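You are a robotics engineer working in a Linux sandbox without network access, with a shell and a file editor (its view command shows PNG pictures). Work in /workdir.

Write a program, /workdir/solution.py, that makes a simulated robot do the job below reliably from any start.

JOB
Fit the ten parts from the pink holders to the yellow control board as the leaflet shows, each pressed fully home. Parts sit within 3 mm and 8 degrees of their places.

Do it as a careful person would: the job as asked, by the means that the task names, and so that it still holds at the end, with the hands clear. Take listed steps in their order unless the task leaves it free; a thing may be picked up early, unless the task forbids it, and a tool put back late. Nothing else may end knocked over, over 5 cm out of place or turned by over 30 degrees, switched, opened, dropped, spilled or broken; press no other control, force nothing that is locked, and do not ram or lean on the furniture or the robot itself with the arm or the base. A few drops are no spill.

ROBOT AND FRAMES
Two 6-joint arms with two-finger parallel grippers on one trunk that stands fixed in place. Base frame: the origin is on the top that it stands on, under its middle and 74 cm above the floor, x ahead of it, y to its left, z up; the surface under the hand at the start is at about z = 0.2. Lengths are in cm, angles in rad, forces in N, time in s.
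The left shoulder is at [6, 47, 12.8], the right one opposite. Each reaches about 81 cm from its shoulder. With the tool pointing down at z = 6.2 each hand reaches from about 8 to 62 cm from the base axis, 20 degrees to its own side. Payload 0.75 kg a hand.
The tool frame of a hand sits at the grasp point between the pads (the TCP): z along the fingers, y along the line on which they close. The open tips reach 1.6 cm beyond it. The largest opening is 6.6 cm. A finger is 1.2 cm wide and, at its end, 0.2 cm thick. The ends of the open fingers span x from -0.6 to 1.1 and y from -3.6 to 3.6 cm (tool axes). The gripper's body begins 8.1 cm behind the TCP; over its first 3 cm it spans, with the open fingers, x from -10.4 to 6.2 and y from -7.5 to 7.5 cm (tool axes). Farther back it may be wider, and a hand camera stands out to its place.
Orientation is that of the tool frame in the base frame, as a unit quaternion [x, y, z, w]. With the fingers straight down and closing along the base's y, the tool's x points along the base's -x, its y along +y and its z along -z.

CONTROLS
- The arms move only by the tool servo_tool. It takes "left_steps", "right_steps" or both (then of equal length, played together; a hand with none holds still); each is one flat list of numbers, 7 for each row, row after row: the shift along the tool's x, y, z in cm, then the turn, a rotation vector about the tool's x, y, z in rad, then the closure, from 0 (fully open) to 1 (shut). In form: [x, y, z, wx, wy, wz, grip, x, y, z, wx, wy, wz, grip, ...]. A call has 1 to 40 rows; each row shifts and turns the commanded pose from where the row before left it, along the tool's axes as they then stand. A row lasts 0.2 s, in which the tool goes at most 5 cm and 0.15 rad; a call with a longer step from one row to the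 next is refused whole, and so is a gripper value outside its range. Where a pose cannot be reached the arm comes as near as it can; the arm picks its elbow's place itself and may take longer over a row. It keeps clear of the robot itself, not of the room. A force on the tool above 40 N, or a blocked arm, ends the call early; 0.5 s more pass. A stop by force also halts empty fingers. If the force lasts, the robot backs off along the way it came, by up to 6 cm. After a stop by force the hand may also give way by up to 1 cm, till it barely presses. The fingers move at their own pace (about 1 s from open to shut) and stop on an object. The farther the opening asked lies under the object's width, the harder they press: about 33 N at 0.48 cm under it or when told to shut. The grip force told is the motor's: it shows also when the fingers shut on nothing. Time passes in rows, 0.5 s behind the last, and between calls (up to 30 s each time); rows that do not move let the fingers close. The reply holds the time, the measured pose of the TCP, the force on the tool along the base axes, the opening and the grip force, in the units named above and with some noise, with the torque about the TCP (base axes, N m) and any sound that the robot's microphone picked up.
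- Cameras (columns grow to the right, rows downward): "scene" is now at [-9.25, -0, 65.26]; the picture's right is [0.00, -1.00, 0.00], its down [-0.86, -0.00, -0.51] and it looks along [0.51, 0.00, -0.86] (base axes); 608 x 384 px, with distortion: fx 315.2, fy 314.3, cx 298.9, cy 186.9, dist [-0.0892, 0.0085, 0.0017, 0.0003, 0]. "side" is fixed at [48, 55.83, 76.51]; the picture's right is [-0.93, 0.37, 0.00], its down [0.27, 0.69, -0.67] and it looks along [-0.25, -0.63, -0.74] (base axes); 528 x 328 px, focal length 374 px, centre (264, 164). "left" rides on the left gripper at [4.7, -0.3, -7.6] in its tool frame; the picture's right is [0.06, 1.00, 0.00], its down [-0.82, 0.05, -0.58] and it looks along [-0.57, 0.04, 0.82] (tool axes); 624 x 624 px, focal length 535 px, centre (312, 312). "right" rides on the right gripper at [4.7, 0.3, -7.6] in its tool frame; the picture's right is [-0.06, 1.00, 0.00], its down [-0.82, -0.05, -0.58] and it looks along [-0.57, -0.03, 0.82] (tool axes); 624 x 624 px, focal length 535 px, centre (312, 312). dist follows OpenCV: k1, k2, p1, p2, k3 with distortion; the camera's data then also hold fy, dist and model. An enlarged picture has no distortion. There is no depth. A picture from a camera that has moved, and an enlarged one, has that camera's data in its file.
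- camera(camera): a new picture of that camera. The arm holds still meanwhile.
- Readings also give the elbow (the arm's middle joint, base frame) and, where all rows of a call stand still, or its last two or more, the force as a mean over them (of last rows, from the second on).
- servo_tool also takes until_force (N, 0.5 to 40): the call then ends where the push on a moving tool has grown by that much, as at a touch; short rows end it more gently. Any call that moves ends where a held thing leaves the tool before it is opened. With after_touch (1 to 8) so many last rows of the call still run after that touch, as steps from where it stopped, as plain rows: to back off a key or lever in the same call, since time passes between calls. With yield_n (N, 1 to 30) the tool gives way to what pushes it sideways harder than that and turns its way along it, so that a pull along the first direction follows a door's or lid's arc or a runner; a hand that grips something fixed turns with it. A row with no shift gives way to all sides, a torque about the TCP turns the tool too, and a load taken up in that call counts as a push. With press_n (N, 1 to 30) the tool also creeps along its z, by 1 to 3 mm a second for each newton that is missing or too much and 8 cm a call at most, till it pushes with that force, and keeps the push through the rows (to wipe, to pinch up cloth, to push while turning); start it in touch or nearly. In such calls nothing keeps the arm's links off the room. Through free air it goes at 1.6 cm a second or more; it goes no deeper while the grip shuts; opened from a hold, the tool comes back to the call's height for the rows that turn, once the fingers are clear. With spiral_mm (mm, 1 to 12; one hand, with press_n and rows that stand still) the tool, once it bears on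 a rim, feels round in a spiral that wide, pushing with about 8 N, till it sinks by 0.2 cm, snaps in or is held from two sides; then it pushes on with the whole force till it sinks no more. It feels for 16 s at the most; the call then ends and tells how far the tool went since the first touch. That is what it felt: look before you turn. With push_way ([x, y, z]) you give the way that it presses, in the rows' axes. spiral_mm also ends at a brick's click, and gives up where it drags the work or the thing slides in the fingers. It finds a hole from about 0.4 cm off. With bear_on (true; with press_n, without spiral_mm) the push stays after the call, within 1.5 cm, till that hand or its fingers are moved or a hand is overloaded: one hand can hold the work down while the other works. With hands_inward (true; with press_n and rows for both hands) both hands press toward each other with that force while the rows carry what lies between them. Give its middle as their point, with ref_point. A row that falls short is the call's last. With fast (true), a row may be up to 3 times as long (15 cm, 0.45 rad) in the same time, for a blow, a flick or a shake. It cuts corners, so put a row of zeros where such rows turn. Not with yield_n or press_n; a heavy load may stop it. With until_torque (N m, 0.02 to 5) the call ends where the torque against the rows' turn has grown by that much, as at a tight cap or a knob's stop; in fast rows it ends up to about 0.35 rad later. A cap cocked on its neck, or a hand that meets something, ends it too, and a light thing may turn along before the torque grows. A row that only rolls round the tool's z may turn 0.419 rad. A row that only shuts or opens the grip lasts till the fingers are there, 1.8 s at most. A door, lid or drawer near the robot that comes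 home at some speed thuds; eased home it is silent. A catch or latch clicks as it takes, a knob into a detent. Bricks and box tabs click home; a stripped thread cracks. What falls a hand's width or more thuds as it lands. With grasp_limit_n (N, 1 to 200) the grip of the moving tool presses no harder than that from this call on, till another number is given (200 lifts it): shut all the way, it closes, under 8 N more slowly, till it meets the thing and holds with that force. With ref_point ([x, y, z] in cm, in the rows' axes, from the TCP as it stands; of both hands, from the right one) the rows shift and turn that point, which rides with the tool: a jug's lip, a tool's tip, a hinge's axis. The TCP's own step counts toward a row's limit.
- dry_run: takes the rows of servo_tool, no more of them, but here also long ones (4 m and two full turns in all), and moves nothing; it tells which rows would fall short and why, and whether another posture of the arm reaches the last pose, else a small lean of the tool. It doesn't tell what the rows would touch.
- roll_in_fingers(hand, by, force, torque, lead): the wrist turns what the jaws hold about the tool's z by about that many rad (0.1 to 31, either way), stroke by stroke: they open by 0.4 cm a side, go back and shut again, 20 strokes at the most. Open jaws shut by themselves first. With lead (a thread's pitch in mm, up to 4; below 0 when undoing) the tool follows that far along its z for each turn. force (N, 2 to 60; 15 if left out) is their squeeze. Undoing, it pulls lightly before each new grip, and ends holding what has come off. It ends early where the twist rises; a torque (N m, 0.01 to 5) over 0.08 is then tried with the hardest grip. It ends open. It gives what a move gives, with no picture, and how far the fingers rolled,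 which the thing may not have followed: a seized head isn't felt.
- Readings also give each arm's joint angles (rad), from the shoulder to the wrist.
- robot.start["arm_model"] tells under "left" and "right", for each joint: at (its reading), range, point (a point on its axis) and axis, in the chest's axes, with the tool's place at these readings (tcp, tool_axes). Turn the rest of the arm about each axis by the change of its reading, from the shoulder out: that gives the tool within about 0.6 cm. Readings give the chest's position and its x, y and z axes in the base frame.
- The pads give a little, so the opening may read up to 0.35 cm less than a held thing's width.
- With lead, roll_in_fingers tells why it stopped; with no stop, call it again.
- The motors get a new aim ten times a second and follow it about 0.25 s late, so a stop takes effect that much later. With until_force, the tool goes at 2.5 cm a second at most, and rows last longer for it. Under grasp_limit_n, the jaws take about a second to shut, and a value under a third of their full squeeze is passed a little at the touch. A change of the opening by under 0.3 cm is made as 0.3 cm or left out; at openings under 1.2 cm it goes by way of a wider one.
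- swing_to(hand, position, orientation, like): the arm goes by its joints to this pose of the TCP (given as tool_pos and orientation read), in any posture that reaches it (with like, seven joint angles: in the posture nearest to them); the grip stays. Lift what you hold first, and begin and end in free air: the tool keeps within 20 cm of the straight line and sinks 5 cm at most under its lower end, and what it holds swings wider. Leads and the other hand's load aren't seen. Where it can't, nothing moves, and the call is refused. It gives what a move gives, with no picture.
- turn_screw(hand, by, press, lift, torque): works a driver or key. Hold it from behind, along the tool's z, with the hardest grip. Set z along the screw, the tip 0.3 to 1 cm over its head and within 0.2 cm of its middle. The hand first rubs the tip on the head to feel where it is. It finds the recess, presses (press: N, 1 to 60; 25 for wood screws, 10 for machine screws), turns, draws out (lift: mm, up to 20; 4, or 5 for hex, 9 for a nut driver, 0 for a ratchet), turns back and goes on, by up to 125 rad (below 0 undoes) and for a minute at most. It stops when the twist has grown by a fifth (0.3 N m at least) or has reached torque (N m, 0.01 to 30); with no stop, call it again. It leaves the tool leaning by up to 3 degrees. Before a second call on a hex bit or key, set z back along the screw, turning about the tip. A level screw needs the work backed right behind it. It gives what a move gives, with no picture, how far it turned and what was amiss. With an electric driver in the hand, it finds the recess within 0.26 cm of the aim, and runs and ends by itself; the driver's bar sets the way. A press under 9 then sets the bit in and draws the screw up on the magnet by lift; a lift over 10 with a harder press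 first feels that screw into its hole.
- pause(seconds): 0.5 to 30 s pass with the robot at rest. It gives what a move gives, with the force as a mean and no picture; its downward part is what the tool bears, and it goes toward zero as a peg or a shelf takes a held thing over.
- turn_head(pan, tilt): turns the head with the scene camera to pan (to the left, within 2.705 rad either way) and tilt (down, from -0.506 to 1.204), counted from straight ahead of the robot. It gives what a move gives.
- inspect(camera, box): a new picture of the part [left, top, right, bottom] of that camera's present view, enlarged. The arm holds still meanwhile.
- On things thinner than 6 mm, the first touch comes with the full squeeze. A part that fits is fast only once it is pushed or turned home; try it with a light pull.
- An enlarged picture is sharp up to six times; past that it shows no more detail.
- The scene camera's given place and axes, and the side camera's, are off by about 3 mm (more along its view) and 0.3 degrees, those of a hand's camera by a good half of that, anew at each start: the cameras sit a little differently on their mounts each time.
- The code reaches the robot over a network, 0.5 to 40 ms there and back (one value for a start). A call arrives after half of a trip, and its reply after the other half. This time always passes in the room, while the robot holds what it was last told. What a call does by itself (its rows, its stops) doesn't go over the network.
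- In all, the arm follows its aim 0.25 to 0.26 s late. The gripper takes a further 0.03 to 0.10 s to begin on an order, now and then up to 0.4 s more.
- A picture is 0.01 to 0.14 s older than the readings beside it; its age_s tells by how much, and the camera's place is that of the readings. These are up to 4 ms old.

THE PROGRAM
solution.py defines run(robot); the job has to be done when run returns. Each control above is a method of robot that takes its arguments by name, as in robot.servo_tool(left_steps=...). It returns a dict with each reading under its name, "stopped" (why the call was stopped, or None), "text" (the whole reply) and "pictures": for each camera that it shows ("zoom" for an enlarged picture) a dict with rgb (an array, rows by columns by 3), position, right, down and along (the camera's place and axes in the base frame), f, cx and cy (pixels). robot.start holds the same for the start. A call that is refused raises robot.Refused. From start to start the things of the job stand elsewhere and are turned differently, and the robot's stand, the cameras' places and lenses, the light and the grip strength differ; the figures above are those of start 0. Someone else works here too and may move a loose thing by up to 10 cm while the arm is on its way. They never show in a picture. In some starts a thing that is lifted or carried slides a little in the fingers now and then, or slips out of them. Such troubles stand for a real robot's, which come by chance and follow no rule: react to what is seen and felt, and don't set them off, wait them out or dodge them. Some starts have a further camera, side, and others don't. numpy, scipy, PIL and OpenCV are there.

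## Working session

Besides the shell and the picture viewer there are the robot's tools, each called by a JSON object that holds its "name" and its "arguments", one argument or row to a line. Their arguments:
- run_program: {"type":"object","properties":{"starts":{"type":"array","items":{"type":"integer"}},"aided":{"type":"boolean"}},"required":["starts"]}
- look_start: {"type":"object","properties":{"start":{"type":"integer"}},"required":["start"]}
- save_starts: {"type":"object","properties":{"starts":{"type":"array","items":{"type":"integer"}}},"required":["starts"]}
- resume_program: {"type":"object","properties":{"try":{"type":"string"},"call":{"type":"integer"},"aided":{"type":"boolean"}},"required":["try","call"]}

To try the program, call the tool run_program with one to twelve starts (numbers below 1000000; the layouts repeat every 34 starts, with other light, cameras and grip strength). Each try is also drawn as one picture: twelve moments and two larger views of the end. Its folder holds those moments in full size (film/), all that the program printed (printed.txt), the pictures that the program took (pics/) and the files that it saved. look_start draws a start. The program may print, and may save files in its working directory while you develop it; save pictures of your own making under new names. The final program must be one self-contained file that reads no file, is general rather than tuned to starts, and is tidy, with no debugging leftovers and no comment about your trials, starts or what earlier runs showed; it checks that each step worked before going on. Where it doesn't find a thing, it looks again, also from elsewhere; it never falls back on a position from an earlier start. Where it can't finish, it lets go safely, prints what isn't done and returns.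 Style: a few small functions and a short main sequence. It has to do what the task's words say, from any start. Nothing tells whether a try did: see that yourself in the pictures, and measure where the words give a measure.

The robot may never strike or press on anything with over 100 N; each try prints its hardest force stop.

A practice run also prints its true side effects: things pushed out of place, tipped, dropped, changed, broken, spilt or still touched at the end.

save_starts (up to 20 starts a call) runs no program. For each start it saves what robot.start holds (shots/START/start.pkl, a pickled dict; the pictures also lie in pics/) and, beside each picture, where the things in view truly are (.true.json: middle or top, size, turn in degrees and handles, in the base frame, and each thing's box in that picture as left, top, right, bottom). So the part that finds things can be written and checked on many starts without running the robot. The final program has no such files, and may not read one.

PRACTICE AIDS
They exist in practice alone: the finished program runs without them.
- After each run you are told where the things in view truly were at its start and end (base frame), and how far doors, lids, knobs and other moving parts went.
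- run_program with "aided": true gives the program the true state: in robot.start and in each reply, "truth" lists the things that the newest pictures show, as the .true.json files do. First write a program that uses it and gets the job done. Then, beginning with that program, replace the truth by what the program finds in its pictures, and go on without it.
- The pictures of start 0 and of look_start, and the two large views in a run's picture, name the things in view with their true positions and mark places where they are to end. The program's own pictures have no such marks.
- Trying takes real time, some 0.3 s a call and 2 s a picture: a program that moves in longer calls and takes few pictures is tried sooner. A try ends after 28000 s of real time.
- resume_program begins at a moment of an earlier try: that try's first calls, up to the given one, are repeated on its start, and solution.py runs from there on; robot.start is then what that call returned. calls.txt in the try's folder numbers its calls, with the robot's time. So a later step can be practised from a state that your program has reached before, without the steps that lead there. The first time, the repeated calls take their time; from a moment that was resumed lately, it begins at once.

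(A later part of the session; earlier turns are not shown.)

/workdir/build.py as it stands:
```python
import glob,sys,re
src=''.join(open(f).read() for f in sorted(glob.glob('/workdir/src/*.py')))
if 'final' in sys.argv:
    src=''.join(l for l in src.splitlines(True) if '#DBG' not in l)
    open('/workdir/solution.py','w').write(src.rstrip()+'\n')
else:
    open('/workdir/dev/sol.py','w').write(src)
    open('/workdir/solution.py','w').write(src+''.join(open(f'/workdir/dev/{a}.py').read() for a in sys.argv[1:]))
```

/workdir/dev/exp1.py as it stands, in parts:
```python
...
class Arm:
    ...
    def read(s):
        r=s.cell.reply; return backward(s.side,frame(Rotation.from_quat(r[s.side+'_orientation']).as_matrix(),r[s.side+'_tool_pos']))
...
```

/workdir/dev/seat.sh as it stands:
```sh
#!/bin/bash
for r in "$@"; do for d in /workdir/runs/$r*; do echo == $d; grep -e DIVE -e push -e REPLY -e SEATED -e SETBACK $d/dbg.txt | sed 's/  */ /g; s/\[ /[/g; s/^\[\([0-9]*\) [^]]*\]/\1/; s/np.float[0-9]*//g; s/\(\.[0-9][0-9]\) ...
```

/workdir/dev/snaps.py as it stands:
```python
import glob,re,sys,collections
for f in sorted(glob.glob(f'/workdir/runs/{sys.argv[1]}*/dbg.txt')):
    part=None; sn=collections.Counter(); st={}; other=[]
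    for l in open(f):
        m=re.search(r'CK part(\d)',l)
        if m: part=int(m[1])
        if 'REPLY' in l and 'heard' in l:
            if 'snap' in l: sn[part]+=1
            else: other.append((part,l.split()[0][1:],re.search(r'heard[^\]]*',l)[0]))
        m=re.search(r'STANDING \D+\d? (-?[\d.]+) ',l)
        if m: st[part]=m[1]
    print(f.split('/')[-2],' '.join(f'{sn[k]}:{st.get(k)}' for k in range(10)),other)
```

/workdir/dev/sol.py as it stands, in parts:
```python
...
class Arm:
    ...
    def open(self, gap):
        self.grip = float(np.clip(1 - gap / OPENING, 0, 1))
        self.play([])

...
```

{"name": "run_program", "arguments": {
  "starts": [83,94,95,96,97,98,99,100,101,102,103,104],
  "aided": true
}}

```text
start 83: the program ran to its end; ended at 1378 s after 931 calls; force stops 1, the hardest at 42 N; side effects: none; picture: runs/039_start83/film.png
truly, at the start (base frame, cm): blue plug-in relay middle [40.2, 27.1, 1.5], turned -97.0 degrees; blue plug-in relay middle [38.7, 5.0, 1.5], turned 9.0 degrees; green controller card middle [33.8, -23.5, 3.2], turned -90.0 degrees; green blade fuse middle [16.7, -4.2, 0.5], turned 7.0 degrees; red blade fuse middle [41.3, -20.7, 0.6], turned 2.0 degrees; orange blade fuse middle [37.6, -5.0, 0.6], turned -64.0 degrees; green terminal plug middle [39.7, 10.5, 0.9], turned 162.0 degrees; grey terminal plug middle [18.7, 21.2, 0.9], turned 25.0 degrees; red display module middle [15.9, -20.7, 1.0], turned -147.0 degrees; black knob middle [39.2, -13.7, 1.0], turned 5.0 degrees; pink parts holder middle [28.5, -23.5, 1.4], turned -90.0 degrees; control board leaflet middle [54.8, 3.7, 13.4], turned -88.0 degrees; pink parts holder middle [30.7, 17.6, 1.1], turned -91.0 degrees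; brass thumb nut middle [23.4, 32.2, 0.9], turned 90.0 degrees; ferrite bar middle [30.5, 41.0, 0.7], turned -94.0 degrees; copper secondary coil middle [21.6, 41.0, 1.2], turned -86.0 degrees
truly, at the end (base frame, cm): blue plug-in relay middle [31.2, 5.8, 4.7], turned -89.0 degrees; blue plug-in relay middle [31.1, 0.2, 4.7], turned -90.0 degrees; green controller card middle [31.4, -7.8, 5.1], turned -90.0 degrees; green blade fuse middle [26.7, 5.8, 4.6], turned -90.0 degrees; red blade fuse middle [26.7, 0.2, 4.6], turned -90.0 degrees; orange blade fuse middle [26.7, -5.4, 4.6], turned -90.0 degrees; green terminal plug middle [22.5, 5.6, 4.2], turned -90.0 degrees; grey terminal plug middle [22.6, 0.2, 4.2], turned -90.0 degrees; red display module middle [22.5, -6.0, 4.0], turned -90.0 degrees; black knob middle [26.3, -10.8, 4.7], turned -88.0 degrees; brass thumb nut middle [23.4, 32.2, 0.9], turned 90.0 degrees; copper secondary coil middle [21.6, 41.0, 1.2], turned -86.0 degrees; ferrite bar middle [30.5, 41.0, 0.7], turned -94.0 degrees; pink parts holder middle [28.2, -23.6, 1.4], turned -90.0 degrees; transformer foot plate middle [22.9, 55.0, 4.2], turned -90.0 degrees; pink parts holder middle [30.7, 17.6, 1.1], turned -91.0 degrees
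All ten parts are fitted.

start 94: the program ran to its end; ended at 1789 s after 1182 calls; force stops 0; side effects: none; picture: runs/039_start94/film.png
truly, at the start (base frame, cm): blue plug-in relay middle [41.1, 10.1, 1.5], turned -175.0 degrees; blue plug-in relay middle [39.6, 2.0, 1.5], turned 89.0 degrees; green controller card middle [32.9, -23.0, 3.2], turned -93.0 degrees; green blade fuse middle [41.8, 15.6, 0.6], turned 127.0 degrees; red blade fuse middle [18.4, -13.1, 0.7], turned -89.0 degrees; orange blade fuse middle [16.7, 16.5, 0.5], turned 83.0 degrees; green terminal plug middle [38.1, 24.8, 0.9], turned -177.0 degrees; grey terminal plug middle [17.6, 6.3, 1.3], turned 122.0 degrees; red display module middle [38.7, -8.4, 1.3], turned -37.0 degrees; black knob middle [18.1, -22.9, 1.0], turned 138.0 degrees; pink parts holder middle [27.5, -22.7, 1.4], turned -93.0 degrees; pink parts holder middle [28.4, 19.5, 1.1], turned -90.0 degrees; control board leaflet middle [56.9, -4.5, 13.4], turned -92.0 degrees; brass thumb nut middle [23.4, 32.2, 0.9], turned 90.0 degrees; ferrite bar middle [30.4, 41.0, 0.7], turned -94.0 degrees; copper secondary coil middle [21.6, 41.0, 1.2], turned -86.0 degrees
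truly, at the end (base frame, cm): blue plug-in relay middle [31.1, 5.8, 4.8], turned -90.0 degrees; blue plug-in relay middle [31.2, 0.2, 4.7], turned -90.0 degrees; green controller card middle [31.4, -7.8, 5.1], turned -90.0 degrees; green blade fuse middle [26.7, 5.8, 4.6], turned 90.0 degrees; red blade fuse middle [26.7, 0.3, 4.6], turned -90.0 degrees; orange blade fuse middle [26.8, -5.4, 4.6], turned 90.0 degrees; green terminal plug middle [22.6, 5.6, 4.2], turned -90.0 degrees; grey terminal plug middle [22.5, 0.2, 4.2], turned -90.0 degrees; red display module middle [22.5, -6.0, 4.0], turned -90.0 degrees; black knob middle [26.4, -10.8, 4.7], turned -123.0 degrees; brass thumb nut middle [23.4, 32.2, 0.9], turned 90.0 degrees; copper secondary coil middle [21.6, 41.0, 1.2], turned -86.0 degrees; ferrite bar middle [30.4, 41.0, 0.7], turned -94.0 degrees; pink parts holder middle [27.4, -22.8, 1.4], turned -93.0 degrees; pink parts holder middle [28.4, 19.5, 1.1], turned -90.0 degrees; transformer foot plate middle [22.9, 55.0, 4.2], turned -90.0 degrees
Setback: the green fuse does not go in
Setback: the grey plug has to be taken anew from the table
Setback: the grey plug is not where it seemed to be
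Setback: the grey plug is not where it seemed to be
All ten parts are fitted.

start 95: the program ran to its end; ended at 1407 s after 999 calls; force stops 0; side effects: none; picture: runs/039_start95/film.png
truly, at the start (base frame, cm): blue plug-in relay middle [16.2, 23.8, 1.4], turned 180.0 degrees; blue plug-in relay middle [40.9, 14.7, 1.5], turned -115.0 degrees; green controller card middle [30.6, -24.9, 3.2], turned -87.0 degrees; green blade fuse middle [42.5, 4.4, 0.6], turned 121.0 degrees; red blade fuse middle [33.4, -15.5, 0.8], turned 129.0 degrees; orange blade fuse middle [40.9, -8.2, 0.6], turned 37.0 degrees; green terminal plug middle [15.1, 0.5, 0.7], turned 35.0 degrees; grey terminal plug middle [40.1, 21.5, 0.9], turned 37.0 degrees; red display module middle [38.0, -26.8, 1.2], turned -68.0 degrees; black knob middle [42.5, -19.2, 1.0], turned -170.0 degrees; control board leaflet middle [57.8, -1.6, 13.4], turned -92.0 degrees; pink parts holder middle [25.7, 20.7, 1.1], turned -95.0 degrees; pink parts holder middle [25.2, -25.2, 1.4], turned -87.0 degrees; brass thumb nut middle [23.4, 32.2, 0.9], turned 90.0 degrees; ferrite bar middle [30.4, 41.0, 0.7], turned -94.0 degrees; copper secondary coil middle [21.6, 41.0, 1.2], turned -86.0 degrees
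truly, at the end (base frame, cm): blue plug-in relay middle [31.1, 0.2, 4.8], turned -90.0 degrees; blue plug-in relay middle [31.1, 5.8, 4.7], turned -90.0 degrees; green controller card middle [31.4, -7.8, 5.1], turned -90.0 degrees; green blade fuse middle [26.7, 5.8, 4.6], turned 90.0 degrees; red blade fuse middle [26.7, 0.2, 4.6], turned 90.0 degrees; orange blade fuse middle [26.8, -5.4, 4.6], turned 90.0 degrees; green terminal plug middle [22.5, 5.6, 4.2], turned -90.0 degrees; grey terminal plug middle [22.5, 0.2, 4.2], turned -91.0 degrees; red display module middle [22.6, -6.0, 4.0], turned -90.0 degrees; black knob middle [26.4, -10.8, 4.7], turned 131.0 degrees; brass thumb nut middle [23.4, 32.2, 0.9], turned 90.0 degrees; copper secondary coil middle [21.6, 41.0, 1.2], turned -86.0 degrees; ferrite bar middle [30.4, 41.0, 0.7], turned -94.0 degrees; pink parts holder middle [24.9, -25.4, 1.4], turned -87.0 degrees; pink parts holder middle [25.7, 20.7, 1.1], turned -95.0 degrees; transformer foot plate middle [22.9, 55.0, 4.2], turned -90.0 degrees
All ten parts are fitted.

start 96: the program ran to its end; ended at 1396 s after 970 calls; force stops 1, the hardest at 41 N; side effects: none; picture: runs/039_start96/film.png
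truly, at the start (base frame, cm): blue plug-in relay middle [36.8, 22.2, 1.5], turned -101.0 degrees; blue plug-in relay middle [21.2, 8.5, 1.4], turned -180.0 degrees; green controller card middle [36.1, -29.9, 3.2], turned -84.0 degrees; green blade fuse middle [23.7, -1.6, 0.9], turned 24.0 degrees; red blade fuse middle [34.3, -19.9, 0.8], turned -5.0 degrees; orange blade fuse middle [36.9, 6.6, 0.7], turned -152.0 degrees; green terminal plug middle [44.5, 5.3, 0.9], turned 173.0 degrees; grey terminal plug middle [48.6, 17.1, 0.9], turned -62.0 degrees; red display module middle [45.1, -26.7, 1.2], turned 86.0 degrees; black knob middle [47.0, -21.6, 1.0], turned 80.0 degrees; pink parts holder middle [33.4, 14.5, 1.1], turned -90.0 degrees; pink parts holder middle [30.7, -30.4, 1.4], turned -84.0 degrees; brass thumb nut middle [28.4, 27.2, 0.9], turned 90.0 degrees; control board leaflet middle [62.2, -9.7, 13.4], turned -92.0 degrees; ferrite bar middle [35.4, 36.0, 0.7], turned -94.0 degrees; copper secondary coil middle [26.6, 36.0, 1.2], turned -86.0 degrees
truly, at the end (base frame, cm): blue plug-in relay middle [36.2, -4.8, 4.7], turned -90.0 degrees; blue plug-in relay middle [36.1, 0.8, 4.7], turned -90.0 degrees; green controller card middle [36.4, -12.8, 5.1], turned -90.0 degrees; green blade fuse middle [31.8, 0.9, 4.6], turned -90.0 degrees; red blade fuse middle [31.8, -4.8, 4.6], turned 90.0 degrees; orange blade fuse middle [31.8, -10.4, 4.6], turned 90.0 degrees; green terminal plug middle [27.5, 0.6, 4.2], turned -90.0 degrees; grey terminal plug middle [27.5, -4.8, 4.2], turned -89.0 degrees; red display module middle [27.6, -11.0, 4.0], turned -90.0 degrees; black knob middle [31.4, -15.8, 4.7], turned 15.0 degrees; copper secondary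 coil middle [26.6, 36.0, 1.2], turned -86.0 degrees; pink parts holder middle [30.5, -30.6, 1.4], turned -84.0 degrees; brass thumb nut middle [28.4, 27.2, 0.9], turned 90.0 degrees; ferrite bar middle [35.4, 36.0, 0.7], turned -94.0 degrees; transformer foot plate middle [27.9, 50.0, 4.2], turned -90.0 degrees; steel clamp yoke middle [37.4, 50.0, 0.7], turned -88.0 degrees
Setback: the right arm met something
Setback: the relay K1 is not where it seemed to be
All ten parts are fitted.

start 97: the program ran to its end; ended at 1552 s after 1090 calls; force stops 1, the hardest at 41 N; side effects: none; picture: runs/039_start97/film.png
truly, at the start (base frame, cm): blue plug-in relay middle [42.0, 24.4, 1.5], turned 62.0 degrees; blue plug-in relay middle [18.1, 14.6, 1.5], turned 156.0 degrees; green controller card middle [28.0, -22.0, 3.2], turned -85.0 degrees; green blade fuse middle [35.8, 10.9, 0.9], turned -127.0 degrees; red blade fuse middle [35.9, -11.4, 0.9], turned -13.0 degrees; orange blade fuse middle [33.4, 27.5, 0.6], turned -126.0 degrees; green terminal plug middle [40.8, 4.9, 0.9], turned 48.0 degrees; grey terminal plug middle [41.9, 14.9, 0.9], turned 39.0 degrees; red display module middle [20.7, -30.5, 1.2], turned -3.0 degrees; black knob middle [43.2, -17.7, 1.0], turned -150.0 degrees; pink parts holder middle [22.6, -22.5, 1.4], turned -85.0 degrees; control board leaflet middle [57.0, 0.5, 13.4], turned -93.0 degrees; pink parts holder middle [28.4, 19.5, 1.1], turned -90.0 degrees; brass thumb nut middle [23.4, 32.2, 0.9], turned 90.0 degrees; ferrite bar middle [30.4, 41.0, 0.7], turned -94.0 degrees; copper secondary coil middle [21.6, 41.0, 1.2], turned -86.0 degrees
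truly, at the end (base frame, cm): blue plug-in relay middle [31.1, 5.8, 4.7], turned -90.0 degrees; blue plug-in relay middle [31.1, 0.2, 4.7], turned -90.0 degrees; green controller card middle [31.3, -7.8, 5.1], turned -90.0 degrees; green blade fuse middle [26.8, 5.8, 4.6], turned 90.0 degrees; red blade fuse middle [26.8, 0.2, 4.6], turned -90.0 degrees; orange blade fuse middle [26.8, -5.4, 4.6], turned 90.0 degrees; green terminal plug middle [22.6, 5.6, 4.2], turned -90.0 degrees; grey terminal plug middle [22.5, 0.2, 4.2], turned -90.0 degrees; red display module middle [22.5, -6.0, 4.0], turned -90.0 degrees; black knob middle [26.4, -10.8, 4.7], turned 121.0 degrees; brass thumb nut middle [23.4, 32.2, 0.9], turned 90.0 degrees; copper secondary coil middle [21.6, 41.0, 1.2], turned -86.0 degrees; ferrite bar middle [30.4, 41.0, 0.7], turned -94.0 degrees; pink parts holder middle [22.4, -22.8, 1.4], turned -85.0 degrees; pink parts holder middle [28.4, 19.5, 1.1], turned -90.0 degrees; transformer foot plate middle [22.9, 55.0, 4.2], turned -90.0 degrees
Setback: missed the red fuse
Setback: the red fuse sits askew in the fingers
All ten parts are fitted.

start 98: the program ran to its end; ended at 1340 s after 891 calls; force stops 0; side effects: none; picture: runs/039_start98/film.png
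truly, at the start (base frame, cm): blue plug-in relay middle [19.9, 27.0, 1.5], turned -8.0 degrees; blue plug-in relay middle [41.5, 14.3, 1.5], turned 113.0 degrees; green controller card middle [27.6, -22.6, 3.2], turned -78.0 degrees; green blade fuse middle [51.3, 23.6, 0.6], turned -87.0 degrees; red blade fuse middle [41.4, -11.7, 0.6], turned -138.0 degrees; orange blade fuse middle [41.0, 23.2, 0.6], turned 44.0 degrees; green terminal plug middle [18.9, -9.0, 1.1], turned -84.0 degrees; grey terminal plug middle [28.6, 26.9, 0.9], turned 174.0 degrees; red display module middle [39.0, 0.4, 1.3], turned -52.0 degrees; black knob middle [20.8, -23.6, 2.8], turned -135.0 degrees; pink parts holder middle [22.3, -23.8, 1.4], turned -78.0 degrees; control board leaflet middle [55.6, -7.0, 13.4], turned -88.0 degrees; pink parts holder middle [28.5, 19.5, 1.1], turned -90.0 degrees; brass thumb nut middle [23.4, 32.2, 0.9], turned 90.0 degrees; ferrite bar middle [30.5, 41.0, 0.7], turned -94.0 degrees; copper secondary coil middle [21.6, 41.0, 1.2], turned -86.0 degrees
truly, at the end (base frame, cm): blue plug-in relay middle [31.1, 5.8, 4.7], turned -90.0 degrees; blue plug-in relay middle [31.1, 0.2, 4.7], turned -90.0 degrees; green controller card middle [31.4, -7.8, 5.1], turned -90.0 degrees; green blade fuse middle [26.7, 5.8, 4.6], turned -90.0 degrees; red blade fuse middle [26.7, 0.2, 4.6], turned -90.0 degrees; orange blade fuse middle [26.8, -5.4, 4.6], turned 90.0 degrees; green terminal plug middle [22.6, 5.6, 4.2], turned -90.0 degrees; grey terminal plug middle [22.5, 0.2, 4.2], turned -90.0 degrees; red display module middle [22.5, -6.0, 4.0], turned -90.0 degrees; black knob middle [26.4, -10.8, 4.7], turned -74.0 degrees; brass thumb nut middle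 [23.4, 32.2, 0.9], turned 90.0 degrees; copper secondary coil middle [21.6, 41.0, 1.2], turned -86.0 degrees; ferrite bar middle [30.5, 41.0, 0.7], turned -94.0 degrees; pink parts holder middle [22.1, -24.0, 1.4], turned -79.0 degrees; pink parts holder middle [28.5, 19.5, 1.1], turned -90.0 degrees; transformer foot plate middle [23.0, 55.0, 4.2], turned -90.0 degrees
All ten parts are fitted.

start 99: the program ran to its end; ended at 1421 s after 968 calls; force stops 0; side effects: none; picture: runs/039_start99/film.png
truly, at the start (base frame, cm): blue plug-in relay middle [21.8, 25.1, 1.5], turned -170.0 degrees; blue plug-in relay middle [20.5, 13.9, 1.4], turned -180.0 degrees; green controller card middle [43.8, -26.1, 3.2], turned -97.0 degrees; green blade fuse middle [42.0, -1.1, 0.6], turned 8.0 degrees; red blade fuse middle [21.5, -5.2, 0.5], turned 167.0 degrees; orange blade fuse middle [52.1, 26.9, 0.6], turned -78.0 degrees; green terminal plug middle [43.6, 16.0, 0.9], turned 2.0 degrees; grey terminal plug middle [46.2, 11.5, 0.9], turned -136.0 degrees; red display module middle [46.2, -8.7, 1.3], turned -161.0 degrees; black knob middle [25.7, -30.5, 1.0], turned -5.0 degrees; pink parts holder middle [34.1, 20.0, 1.1], turned -91.0 degrees; pink parts holder middle [38.4, -25.4, 1.4], turned -97.0 degrees; brass thumb nut middle [28.4, 32.2, 0.9], turned 90.0 degrees; control board leaflet middle [61.8, 0.6, 13.4], turned -87.0 degrees; ferrite bar middle [35.4, 41.0, 0.7], turned -94.0 degrees; copper secondary coil middle [26.6, 41.0, 1.2], turned -86.0 degrees
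truly, at the end (base frame, cm): blue plug-in relay middle [36.1, 5.8, 4.7], turned -90.0 degrees; blue plug-in relay middle [36.2, 0.2, 4.7], turned -90.0 degrees; green controller card middle [36.4, -7.8, 5.1], turned -90.0 degrees; green blade fuse middle [31.7, 5.8, 4.6], turned -90.0 degrees; red blade fuse middle [31.7, 0.2, 4.6], turned -90.0 degrees; orange blade fuse middle [31.8, -5.4, 4.6], turned 90.0 degrees; green terminal plug middle [27.6, 5.6, 4.2], turned -90.0 degrees; grey terminal plug middle [27.5, 0.2, 4.2], turned -90.0 degrees; red display module middle [27.6, -6.0, 4.0], turned -90.0 degrees; black knob middle [31.4, -10.8, 4.7], turned 58.0 degrees; copper secondary coil middle [26.6, 41.0, 1.2], turned -86.0 degrees; brass thumb nut middle [28.4, 32.2, 0.9], turned 90.0 degrees; ferrite bar middle [35.4, 41.0, 0.7], turned -94.0 degrees; pink parts holder middle [38.2, -25.5, 1.4], turned -97.0 degrees; pink parts holder middle [34.1, 20.0, 1.1], turned -91.0 degrees; transformer foot plate middle [27.9, 55.0, 4.2], turned -90.0 degrees
Setback: the green fuse is not where it seemed to be
Setback: the relay K1 has to be taken anew from the table
Setback: the display is not where it seemed to be
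All ten parts are fitted.

start 100: the program ran to its end; ended at 1419 s after 1011 calls; force stops 1, the hardest at 42 N; side effects: none; picture: runs/039_start100/film.png
truly, at the start (base frame, cm): blue plug-in relay middle [38.7, 10.6, 1.5], turned -179.0 degrees; blue plug-in relay middle [39.5, -5.3, 1.5], turned -132.0 degrees; green controller card middle [35.0, -23.2, 3.2], turned -82.0 degrees; green blade fuse middle [40.6, 5.4, 0.6], turned -72.0 degrees; red blade fuse middle [38.4, -12.7, 0.6], turned -1.0 degrees; orange blade fuse middle [37.8, 21.8, 0.6], turned -100.0 degrees; green terminal plug middle [32.0, 14.1, 0.9], turned 153.0 degrees; grey terminal plug middle [17.4, 5.9, 0.9], turned 170.0 degrees; red display module middle [17.6, -19.1, 1.2], turned -63.0 degrees; black knob middle [41.6, -24.8, 1.0], turned -172.0 degrees; pink parts holder middle [29.7, -24.0, 1.4], turned -82.0 degrees; control board leaflet middle [54.8, 10.0, 13.4], turned -91.0 degrees; pink parts holder middle [24.3, 20.8, 1.1], turned -81.0 degrees; brass thumb nut middle [23.4, 32.2, 0.9], turned 90.0 degrees; ferrite bar middle [30.5, 41.0, 0.7], turned -94.0 degrees; copper secondary coil middle [21.6, 41.0, 1.2], turned -86.0 degrees
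truly, at the end (base frame, cm): blue plug-in relay middle [31.1, 5.8, 4.7], turned -90.0 degrees; blue plug-in relay middle [31.1, 0.2, 4.7], turned -90.0 degrees; green controller card middle [31.4, -7.8, 5.1], turned -90.0 degrees; green blade fuse middle [26.7, 5.8, 4.6], turned 90.0 degrees; red blade fuse middle [26.7, 0.2, 4.6], turned -90.0 degrees; orange blade fuse middle [26.8, -5.4, 4.6], turned 90.0 degrees; green terminal plug middle [22.6, 5.6, 4.2], turned -90.0 degrees; grey terminal plug middle [22.5, 0.2, 4.2], turned -90.0 degrees; red display module middle [22.5, -6.0, 4.0], turned -90.0 degrees; black knob middle [26.3, -10.8, 4.7], turned -70.0 degrees; brass thumb nut middle [23.4, 32.2, 0.9], turned 90.0 degrees; copper secondary coil middle [21.6, 41.0, 1.2], turned -86.0 degrees; ferrite bar middle [30.5, 41.0, 0.7], turned -94.0 degrees; pink parts holder middle [29.5, -24.1, 1.4], turned -82.0 degrees; pink parts holder middle [24.3, 20.8, 1.1], turned -81.0 degrees; transformer foot plate middle [23.0, 55.0, 4.2], turned -90.0 degrees
All ten parts are fitted.

start 101: the program ran to its end; ended at 1720 s after 1098 calls; force stops 0; side effects: none; picture: runs/039_start101/film.png
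truly, at the start (base frame, cm): blue plug-in relay middle [28.4, 11.9, 1.6], turned 99.0 degrees; blue plug-in relay middle [39.4, 6.1, 1.5], turned -98.0 degrees; green controller card middle [36.1, -26.7, 3.2], turned -103.0 degrees; green blade fuse middle [21.0, 10.2, 1.2], turned 180.0 degrees; red blade fuse middle [15.7, -10.0, 0.5], turned 49.0 degrees; orange blade fuse middle [53.6, 21.8, 0.6], turned -110.0 degrees; green terminal plug middle [48.7, 21.7, 0.9], turned -148.0 degrees; grey terminal plug middle [42.1, 17.9, 0.9], turned 140.0 degrees; red display module middle [19.1, -22.3, 1.2], turned -134.0 degrees; black knob middle [27.7, -24.5, 2.8], turned -103.0 degrees; pink parts holder middle [30.8, -25.5, 1.4], turned -103.0 degrees; pink parts holder middle [28.4, 19.5, 1.1], turned -90.0 degrees; control board leaflet middle [53.9, -9.6, 13.4], turned -91.0 degrees; brass thumb nut middle [23.4, 32.2, 0.9], turned 90.0 degrees; ferrite bar middle [30.4, 41.0, 0.7], turned -94.0 degrees; copper secondary coil middle [21.6, 41.0, 1.2], turned -86.0 degrees
truly, at the end (base frame, cm): blue plug-in relay middle [31.2, 5.8, 4.7], turned -90.0 degrees; blue plug-in relay middle [31.2, 0.2, 4.7], turned -90.0 degrees; green controller card middle [31.4, -7.8, 5.1], turned -90.0 degrees; green blade fuse middle [26.7, 5.8, 4.6], turned 90.0 degrees; red blade fuse middle [26.7, 0.2, 4.6], turned -90.0 degrees; orange blade fuse middle [26.8, -5.4, 4.6], turned 90.0 degrees; green terminal plug middle [22.5, 5.6, 4.2], turned -90.0 degrees; grey terminal plug middle [22.5, 0.2, 4.2], turned -90.0 degrees; red display module middle [22.5, -6.0, 4.0], turned -90.0 degrees; black knob middle [26.4, -10.8, 4.7], turned -41.0 degrees; brass thumb nut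 middle [23.4, 32.2, 0.9], turned 90.0 degrees; copper secondary coil middle [21.6, 41.0, 1.2], turned -86.0 degrees; ferrite bar middle [30.4, 41.0, 0.7], turned -94.0 degrees; pink parts holder middle [30.6, -25.5, 1.4], turned -103.0 degrees; pink parts holder middle [28.4, 19.6, 1.1], turned -90.0 degrees; transformer foot plate middle [22.9, 55.0, 4.2], turned -90.0 degrees
Setback: the green fuse is not where it seemed to be
Setback: the green fuse is not where it seemed to be
Setback: the green fuse is nowhere to be seen
Setback: the green fuse does not come free
Setback: missed the green fuse
All ten parts are fitted.

start 102: the program ran to its end; ended at 1375 s after 940 calls; force stops 0; side effects: none; picture: runs/039_start102/film.png
truly, at the start (base frame, cm): blue plug-in relay middle [16.7, 26.5, 1.5], turned 164.0 degrees; blue plug-in relay middle [41.0, 16.6, 1.5], turned 138.0 degrees; green controller card middle [30.3, -24.9, 3.2], turned -97.0 degrees; green blade fuse middle [39.9, 1.3, 0.6], turned -152.0 degrees; red blade fuse middle [38.0, -11.1, 0.6], turned 173.0 degrees; orange blade fuse middle [47.6, 20.1, 0.6], turned 26.0 degrees; green terminal plug middle [17.3, 19.0, 0.9], turned 148.0 degrees; grey terminal plug middle [36.4, 7.5, 0.9], turned -50.0 degrees; red display module middle [40.5, -28.4, 1.3], turned 128.0 degrees; black knob middle [32.9, -19.9, 2.8], turned 33.0 degrees; pink parts holder middle [28.4, 19.5, 1.1], turned -90.0 degrees; pink parts holder middle [24.9, -24.2, 1.4], turned -97.0 degrees; brass thumb nut middle [23.4, 32.2, 0.9], turned 90.0 degrees; control board leaflet middle [54.9, -8.7, 13.4], turned -87.0 degrees; ferrite bar middle [30.4, 41.0, 0.7], turned -94.0 degrees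; copper secondary coil middle [21.6, 41.0, 1.2], turned -86.0 degrees
truly, at the end (base frame, cm): blue plug-in relay middle [31.1, 5.8, 4.7], turned -90.0 degrees; blue plug-in relay middle [31.1, 0.2, 4.7], turned -90.0 degrees; green controller card middle [31.4, -7.8, 5.1], turned -90.0 degrees; green blade fuse middle [26.7, 5.8, 4.6], turned 90.0 degrees; red blade fuse middle [26.7, 0.3, 4.6], turned -90.0 degrees; orange blade fuse middle [26.8, -5.4, 4.6], turned 90.0 degrees; green terminal plug middle [22.5, 5.6, 4.2], turned -90.0 degrees; grey terminal plug middle [22.6, 0.2, 4.2], turned -90.0 degrees; red display module middle [22.6, -6.0, 4.0], turned -90.0 degrees; black knob middle [26.4, -10.8, 4.7], turned 100.0 degrees; brass thumb nut middle [23.4, 32.2, 0.9], turned 90.0 degrees; copper secondary coil middle [21.6, 41.0, 1.2], turned -86.0 degrees; ferrite bar middle [30.4, 41.0, 0.7], turned -94.0 degrees; pink parts holder middle [24.7, -24.3, 1.4], turned -98.0 degrees; pink parts holder middle [28.4, 19.5, 1.1], turned -90.0 degrees; transformer foot plate middle [22.9, 55.0, 4.2], turned -90.0 degrees
All ten parts are fitted.

start 103: the program ran to its end; ended at 1786 s after 1092 calls; force stops 1, the hardest at 40 N; side effects: none; picture: runs/039_start103/film.png
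truly, at the start (base frame, cm): blue plug-in relay middle [48.1, 27.1, 1.5], turned -145.0 degrees; blue plug-in relay middle [46.9, -5.1, 1.5], turned -107.0 degrees; green controller card middle [41.2, -23.2, 3.2], turned -93.0 degrees; green blade fuse middle [42.1, 5.4, 0.6], turned 17.0 degrees; red blade fuse middle [47.1, 9.7, 0.6], turned -178.0 degrees; orange blade fuse middle [21.7, 13.5, 0.5], turned -115.0 degrees; green terminal plug middle [44.4, 19.8, 0.9], turned 136.0 degrees; grey terminal plug middle [19.3, 9.0, 1.1], turned 88.0 degrees; red display module middle [23.9, -18.3, 1.1], turned 109.0 degrees; black knob middle [28.1, -33.0, 1.0], turned -24.0 degrees; pink parts holder middle [33.5, 19.5, 1.1], turned -90.0 degrees; brass thumb nut middle [28.4, 32.2, 0.9], turned 90.0 degrees; pink parts holder middle [35.8, -22.9, 1.4], turned -93.0 degrees; copper secondary coil middle [26.6, 41.0, 1.2], turned -86.0 degrees; ferrite bar middle [35.5, 41.0, 0.7], turned -94.0 degrees; control board leaflet middle [62.5, -3.2, 13.4], turned -90.0 degrees
truly, at the end (base frame, cm): blue plug-in relay middle [36.1, 5.8, 4.7], turned -89.0 degrees; blue plug-in relay middle [36.1, 0.2, 4.7], turned -90.0 degrees; green controller card middle [36.4, -7.8, 5.1], turned -90.0 degrees; green blade fuse middle [31.7, 5.8, 4.6], turned -90.0 degrees; red blade fuse middle [31.7, 0.2, 4.6], turned -90.0 degrees; orange blade fuse middle [31.8, -5.4, 4.6], turned 90.0 degrees; green terminal plug middle [27.5, 5.6, 4.2], turned -90.0 degrees; grey terminal plug middle [27.5, 0.2, 4.2], turned -90.0 degrees; red display module middle [27.6, -6.0, 4.0], turned -90.0 degrees; black knob middle [31.4, -10.8, 4.7], turned 21.0 degrees; copper secondary coil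 middle [26.6, 41.0, 1.2], turned -86.0 degrees; brass thumb nut middle [28.4, 32.2, 0.9], turned 90.0 degrees; ferrite bar middle [35.5, 41.0, 0.7], turned -94.0 degrees; pink parts holder middle [35.6, -23.0, 1.4], turned -94.0 degrees; transformer foot plate middle [28.0, 55.0, 4.2], turned -90.0 degrees; pink parts holder middle [33.5, 19.5, 1.1], turned -90.0 degrees
Setback: missed the green fuse
Setback: missed the green fuse
Setback: missed the green plug
Setback: missed the green plug
Setback: the green plug has to be taken anew from the table
Setback: the knob has to be taken anew from the table
All ten parts are fitted.

start 104: the program ran to its end; ended at 1431 s after 959 calls; force stops 0; side effects: none; picture: runs/039_start104/film.png
truly, at the start (base frame, cm): blue plug-in relay middle [30.6, 11.5, 1.5], turned 123.0 degrees; blue plug-in relay middle [46.6, 10.3, 1.5], turned -168.0 degrees; green controller card middle [40.6, -24.6, 3.2], turned -72.0 degrees; green blade fuse middle [40.1, 8.3, 0.8], turned 90.0 degrees; red blade fuse middle [42.0, -10.3, 0.6], turned -178.0 degrees; orange blade fuse middle [24.0, 10.6, 0.8], turned -175.0 degrees; green terminal plug middle [23.0, 4.7, 0.9], turned 102.0 degrees; grey terminal plug middle [22.0, 26.7, 0.9], turned -66.0 degrees; red display module middle [41.6, -33.1, 1.1], turned 172.0 degrees; black knob middle [42.2, -17.9, 1.0], turned 179.0 degrees; pink parts holder middle [35.5, -26.2, 1.4], turned -72.0 degrees; pink parts holder middle [30.5, 20.3, 1.1], turned -87.0 degrees; control board leaflet middle [62.2, -4.0, 13.4], turned -92.0 degrees; brass thumb nut middle [28.4, 32.2, 0.9], turned 90.0 degrees; ferrite bar middle [35.5, 41.0, 0.7], turned -94.0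 degrees; copper secondary coil middle [26.6, 41.0, 1.2], turned -86.0 degrees
truly, at the end (base frame, cm): blue plug-in relay middle [36.2, 5.8, 4.7], turned -90.0 degrees; blue plug-in relay middle [36.2, 0.2, 4.7], turned -90.0 degrees; green controller card middle [36.4, -7.8, 5.1], turned -90.0 degrees; green blade fuse middle [31.8, 5.8, 4.6], turned 90.0 degrees; red blade fuse middle [31.8, 0.2, 4.6], turned -90.0 degrees; orange blade fuse middle [31.7, -5.4, 4.6], turned 90.0 degrees; green terminal plug middle [27.5, 5.6, 4.2], turned -90.0 degrees; grey terminal plug middle [27.6, 0.2, 4.2], turned -90.0 degrees; red display module middle [27.5, -6.0, 4.0], turned -90.0 degrees; black knob middle [31.4, -10.8, 4.7], turned -117.0 degrees; brass thumb nut middle [28.4, 32.2, 0.9], turned 90.0 degrees; copper secondary coil middle [26.6, 41.0, 1.2], turned -86.0 degrees; pink parts holder middle [35.1, -26.4, 1.4], turned -72.0 degrees; ferrite bar middle [35.5, 41.0, 0.7], turned -94.0 degrees; pink parts holder middle [30.5, 20.3, 1.1], turned -87.0 degrees; transformer foot plate middle [28.0, 55.0, 4.2], turned -90.0 degrees
Setback: the green fuse has to be taken anew from the table
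Setback: the display is not where it seemed to be
All ten parts are fitted.
```

```bash
cd /workdir && cp -r src old/src_039; python3 dev/snaps.py 039 | cut -c1-200; for s in 83 96 97 100 103; do echo == $s; grep -B2 "REPLY.*stopped\|REPLY [a-z]* force\|REPLY [a-z]* [^N]" runs/039_start$s/dbg.txt | sed 's/  */ /g' | cut -c1-190 | head -4; done
```

```text
039_start100 1:0.07 1:0.00 1:-0.00 1:0.03 1:0.02 1:-0.05 1:0.08 1:0.08 1:-0.02 1:0.01 []
039_start101 1:0.01 1:0.03 1:-0.02 1:0.02 1:-0.00 1:0.02 1:0.08 1:0.06 1:-0.01 1:0.00 []
039_start102 1:-0.00 1:0.05 1:-0.00 1:0.03 1:0.00 1:0.00 1:0.07 1:0.09 1:-0.02 1:0.01 []
039_start103 1:-0.00 1:0.04 1:-0.02 1:0.00 1:0.02 1:-0.05 1:0.05 1:0.07 1:-0.02 1:-0.01 []
039_start104 1:0.03 1:0.01 1:0.03 1:0.03 1:0.01 1:-0.06 1:0.05 1:0.07 1:-0.05 1:-0.00 []
039_start83 1:0.03 1:0.06 1:0.09 1:0.02 1:-0.00 1:-0.02 1:0.05 1:0.07 1:0.02 1:-0.00 []
039_start94 1:0.02 1:0.04 1:0.04 1:0.03 1:0.03 1:0.03 1:0.08 1:0.07 1:-0.06 1:0.01 []
039_start95 1:0.02 1:0.04 1:0.05 1:0.03 1:-0.01 1:-0.08 1:0.06 1:0.07 1:-0.01 1:-0.00 []
039_start96 1:0.05 1:0.02 1:0.01 1:0.01 1:0.01 1:-0.06 1:0.08 1:0.07 1:-0.01 1:-0.00 []
039_start97 1:0.02 1:-0.01 1:-0.01 1:0.02 1:-0.00 1:-0.04 1:0.09 1:0.06 1:0.03 1:-0.00 []
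039_start98 1:0.07 1:0.02 1:-0.00 1:0.01 1:-0.01 1:-0.06 1:0.07 1:0.07 1:-0.05 1:0.00 []
039_start99 1:0.01 1:0.01 1:0.00 1:0.03 1:0.02 1:-0.03 1:0.05 1:0.12 1:-0.01 1:-0.00 []
== 83
[256 374s 839r130] REPLY left None ['heard: snap']
[256 374s 839r130] push 33 [4.7, -9.1, 36.8] [26.98 0.24 2.33] True
[257 375s 840r130] REPLY left stopped in row 2 (left hand): the force on the tool passed its limit at 42 N (the readings are from after the stop); the commanded pose is now the measured one 
== 96
[129 170s 496r84] held [ 0.15 -0.47 1.52] 3.28
[129 170s 499r85] meeting 2.22 2.90 [ 0.2 0. -0.98] [-0.01 0. 2.4 ] [15. 0. 9.]
[130 178s 508r85] REPLY right stopped in row 35 (right hand): the held thing left the tool; the commanded pose is now the measured one []
--
== 97
[233 342s 828r139] grasp [ 0.06 0.04 0.05 0. -0. 0. ]
[234 344s 829r139] gap 3.26 3.39
[235 345s 830r139] REPLY right stopped in row 2 (right hand): the held thing left the tool; the commanded pose is now the measured one []
--
== 100
[912 1289s 2600r398] push 26 [0.0, -1.8, 34.1] [22.95 -6.03 2.94] False
[913 1290s 2601r398] push 30 [-0.9, -2.9, 39.0] [22.96 -6.04 2.94] False
[914 1291s 2602r398] REPLY right stopped in row 2 (right hand): the force on the tool passed its limit at 42 N (the readings are from after the stop); the commanded pose is now the measured 
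== 103
[944 1524s 2863r492] push 26 [3.2, 1.5, 32.9] [27.79 -6.4 2.94] False
[945 1525s 2864r492] push 30 [0.8, -0.4, 38.3] [27.8 -6.4 2.93] False
[946 1526s 2866r492] REPLY right stopped in row 4 (right hand): the force on the tool passed its limit at 40 N (the readings are from after the stop); the commanded pose is now the measured 
```

```bash
cd /workdir && for s in 96 97; do echo == $s; grep -B2 "passed its limit" runs/039_start$s/dbg.txt | sed 's/  */ /g' | cut -c1-130; done; echo == 101; grep "green fuse\|SETBACK\|\] pick\|\] gap" runs/039_start101/dbg.txt | grep -v "sighting\|stock\|two \|track " | sed 's/  */ /g' | cut -c1-150 | head -24; rm -rf runs/039*/pics
```

```text
== 96
[874 1273s 2526r411] push 26 [1.9, 1.6, 30.6] [ 28.21 -11.35 2.9 ] False
[875 1274s 2527r411] push 30 [2.3, 2.6, 37.4] [ 28.21 -11.35 2.9 ] False
[876 1276s 2528r411] REPLY right stopped in row 3 (right hand): the force on the tool passed its limit at 41 N (the readings are f
== 97
[895 1347s 2692r435] push 22 [-1.5, -0.9, 27.6] [23.54 -5.73 3.4 ] False
[896 1348s 2694r435] push 26 [0.2, 2.1, 33.0] [23.53 -5.71 3.39] False
[897 1350s 2695r435] REPLY right stopped in row 4 (right hand): the force on the tool passed its limit at 41 N (the readings are f
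== 101
[130 150s 470r77] #68 examine green fuse 0.69 [ 4.31 2.98 -3.33 -4.06 -4.07] true [21.0, 10.2, 1.2] err [-0.28 -2.5 -0.55] yaw -179 tilt 89/110
[132 155s 478r78] SETBACK the green fuse is not where it seemed to be
[141 160s 498r83] #74 STANDING green fuse 0.89 0.26 [-0. 0. 0.89 0. 0. 0. ] -5.19
[144 170s 532r96] #75 examine green fuse 0.37 [-0.18 -0.54 -0.55 -1.03 -1.04] true [21.0, 10.2, 1.2] err [ 15.27 -37.2 2.47] yaw 78 tilt 179/110
[144 170s 532r96] SETBACK the green fuse is not where it seemed to be
[157 188s 560r101] #79 STANDING green fuse 0.89 0.27 [-0. 0. 0.89 0. 0. 0. ] -4.87
[160 200s 566r102] #80 scout green fuse -3.56 0.26 [41.83 4.17 1.2 ] true [21.0, 10.2, 1.2] err [19.2 -5.52 0.45] yaw 106 tilt 91/110
[160 200s 567r104] #81 scout green fuse 0.31 0.00 [28.17 2.83 1.2 ] true [21.0, 10.2, 1.2] err [ 5.9 -8.68 -0.57] yaw -102 tilt 90/110
[160 200s 570r105] #82 scout green fuse 0.12 0.00 [23.83 2.83 1.2 ] true [21.0, 10.2, 1.2] err [ 2.05 -9.08 -0.57] yaw -102 tilt 90/110
[165 214s 585r107] #83 scout green fuse 1.11 0.58 [27.5 -7.83 1.2 ] true [21.0, 10.2, 1.2] err [ 6.77 -16.34 3.09] yaw -93 tilt 175/110
[165 214s 589r108] #84 scout green fuse 0.42 0.00 [24.33 -7.67 1.2 ] true [21.0, 10.2, 1.2] err [ 1.77 -16.66 -0.57] yaw -174 tilt 90/110
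[165 214s 592r110] #85 scout green fuse 0.32 0.00 [27.5 -2.33 1.2 ] true [21.0, 10.2, 1.2] err [ 5.17 -11.47 -0.57] yaw -138 tilt 90/110
[170 229s 605r111] #86 scout green fuse 15.01 0.81 [21.33 11.17 1.2 ] true [21.0, 10.2, 1.2] err [-0.05 -0.19 -0.59] yaw -2 tilt 83/110
[170 229s 607r112] #87 scout green fuse -2.85 0.42 [32. 11.33 1.2 ] true [21.0, 10.2, 1.2] err [9.14 2.08 0.7 ] yaw -76 tilt 175/110
[170 229s 612r113] #88 scout green fuse 0.18 0.00 [25.5 3.83 1.2 ] true [21.0, 10.2, 1.2] err [ 6.43 -7.7 -0.57] yaw 90 tilt 90/110
[175 241s 625r115] #89 scout green fuse -4.64 0.19 [ 20. -25.17 1.2 ] true [21.0, 10.2, 1.2] err [ -0.55 -33.68 0.44] yaw -95 tilt 91/110
[175 241s 631r116] #90 scout green fuse 0.21 0.00 [29.5 -6.33 1.2 ] true [21.0, 10.2, 1.2] err [ 10.35 -15.86 -0.57] yaw -174 tilt 90/110
[175 241s 636r117] #91 scout green fuse 0.51 0.48 [29.5 -8.83 1.2 ] true [21.0, 10.2, 1.2] err [ 10.29 -17.2 0.48] yaw -99 tilt 88/110
[178 249s 646r118] #92 scout green fuse -3.86 0.46 [ 17.67 -12.5 1.2 ] true [21.0, 10.2, 1.2] err [ -4.15 -21.11 -0.6 ] yaw 44 tilt 94/110
[178 249s 652r120] #93 scout green fuse 0.07 0.00 [25.5 4.17 1.2 ] true [21.0, 10.2, 1.2] err [ 5.68 -4.21 -0.57] yaw 174 tilt 90/110
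[178 249s 658r121] #94 scout green fuse 0.03 0.00 [28.67 -2.67 1.2 ] true [21.0, 10.2, 1.2] err [ 8.83 -14.73 -0.57] yaw 174 tilt 90/110
[181 261s 672r122] #95 scout green fuse -3.51 0.18 [ 5. -5.17 1.2 ] true [21.0, 10.2, 1.2] err [-16.39 -11.57 0.45] yaw 1 tilt 90/110
[181 261s 676r123] #96 scout green fuse -3.43 0.39 [ 31.33 -13.83 1.2 ] true [21.0, 10.2, 1.2] err [ 12.07 -23.07 -0.62] yaw 4 tilt 93/110
[181 261s 680r124] #97 scout green fuse -3.22 0.46 [ 23.17 -31.83 1.2 ] true [21.0, 10.2, 1.2] err [ 2.44 -39.16 -0.55] yaw 165 tilt 89/110
```

```bash
cd /workdir && python3 build.py final && cp solution.py old/final_040.py && grep -n -i "dbg\|/workdir\|truth\|os\.\|sys\." solution.py; python3 -c "import ast;ast.parse(open('solution.py').read())" && wc -l solution.py && grep -n "^ *#" solution.py
```

```text
1769 solution.py
25:# ---------------------------------------------------------------- geometry
84:# ---------------------------------------------------------------- kinematics
134:# ---------------------------------------------------------------- solids
235:# ---------------------------------------------------------------- the board, the parts and the hand
359:# ---------------------------------------------------------------- fitting shapes to pictures
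639:# ---------------------------------------------------------------- one arm
897:# ---------------------------------------------------------------- the table as the cameras see it
1106:# ---------------------------------------------------------------- choosing grasps and poses
1294:# ---------------------------------------------------------------- finding and taking a part
1512:# ---------------------------------------------------------------- seating a part
1683:# ---------------------------------------------------------------- the job
```

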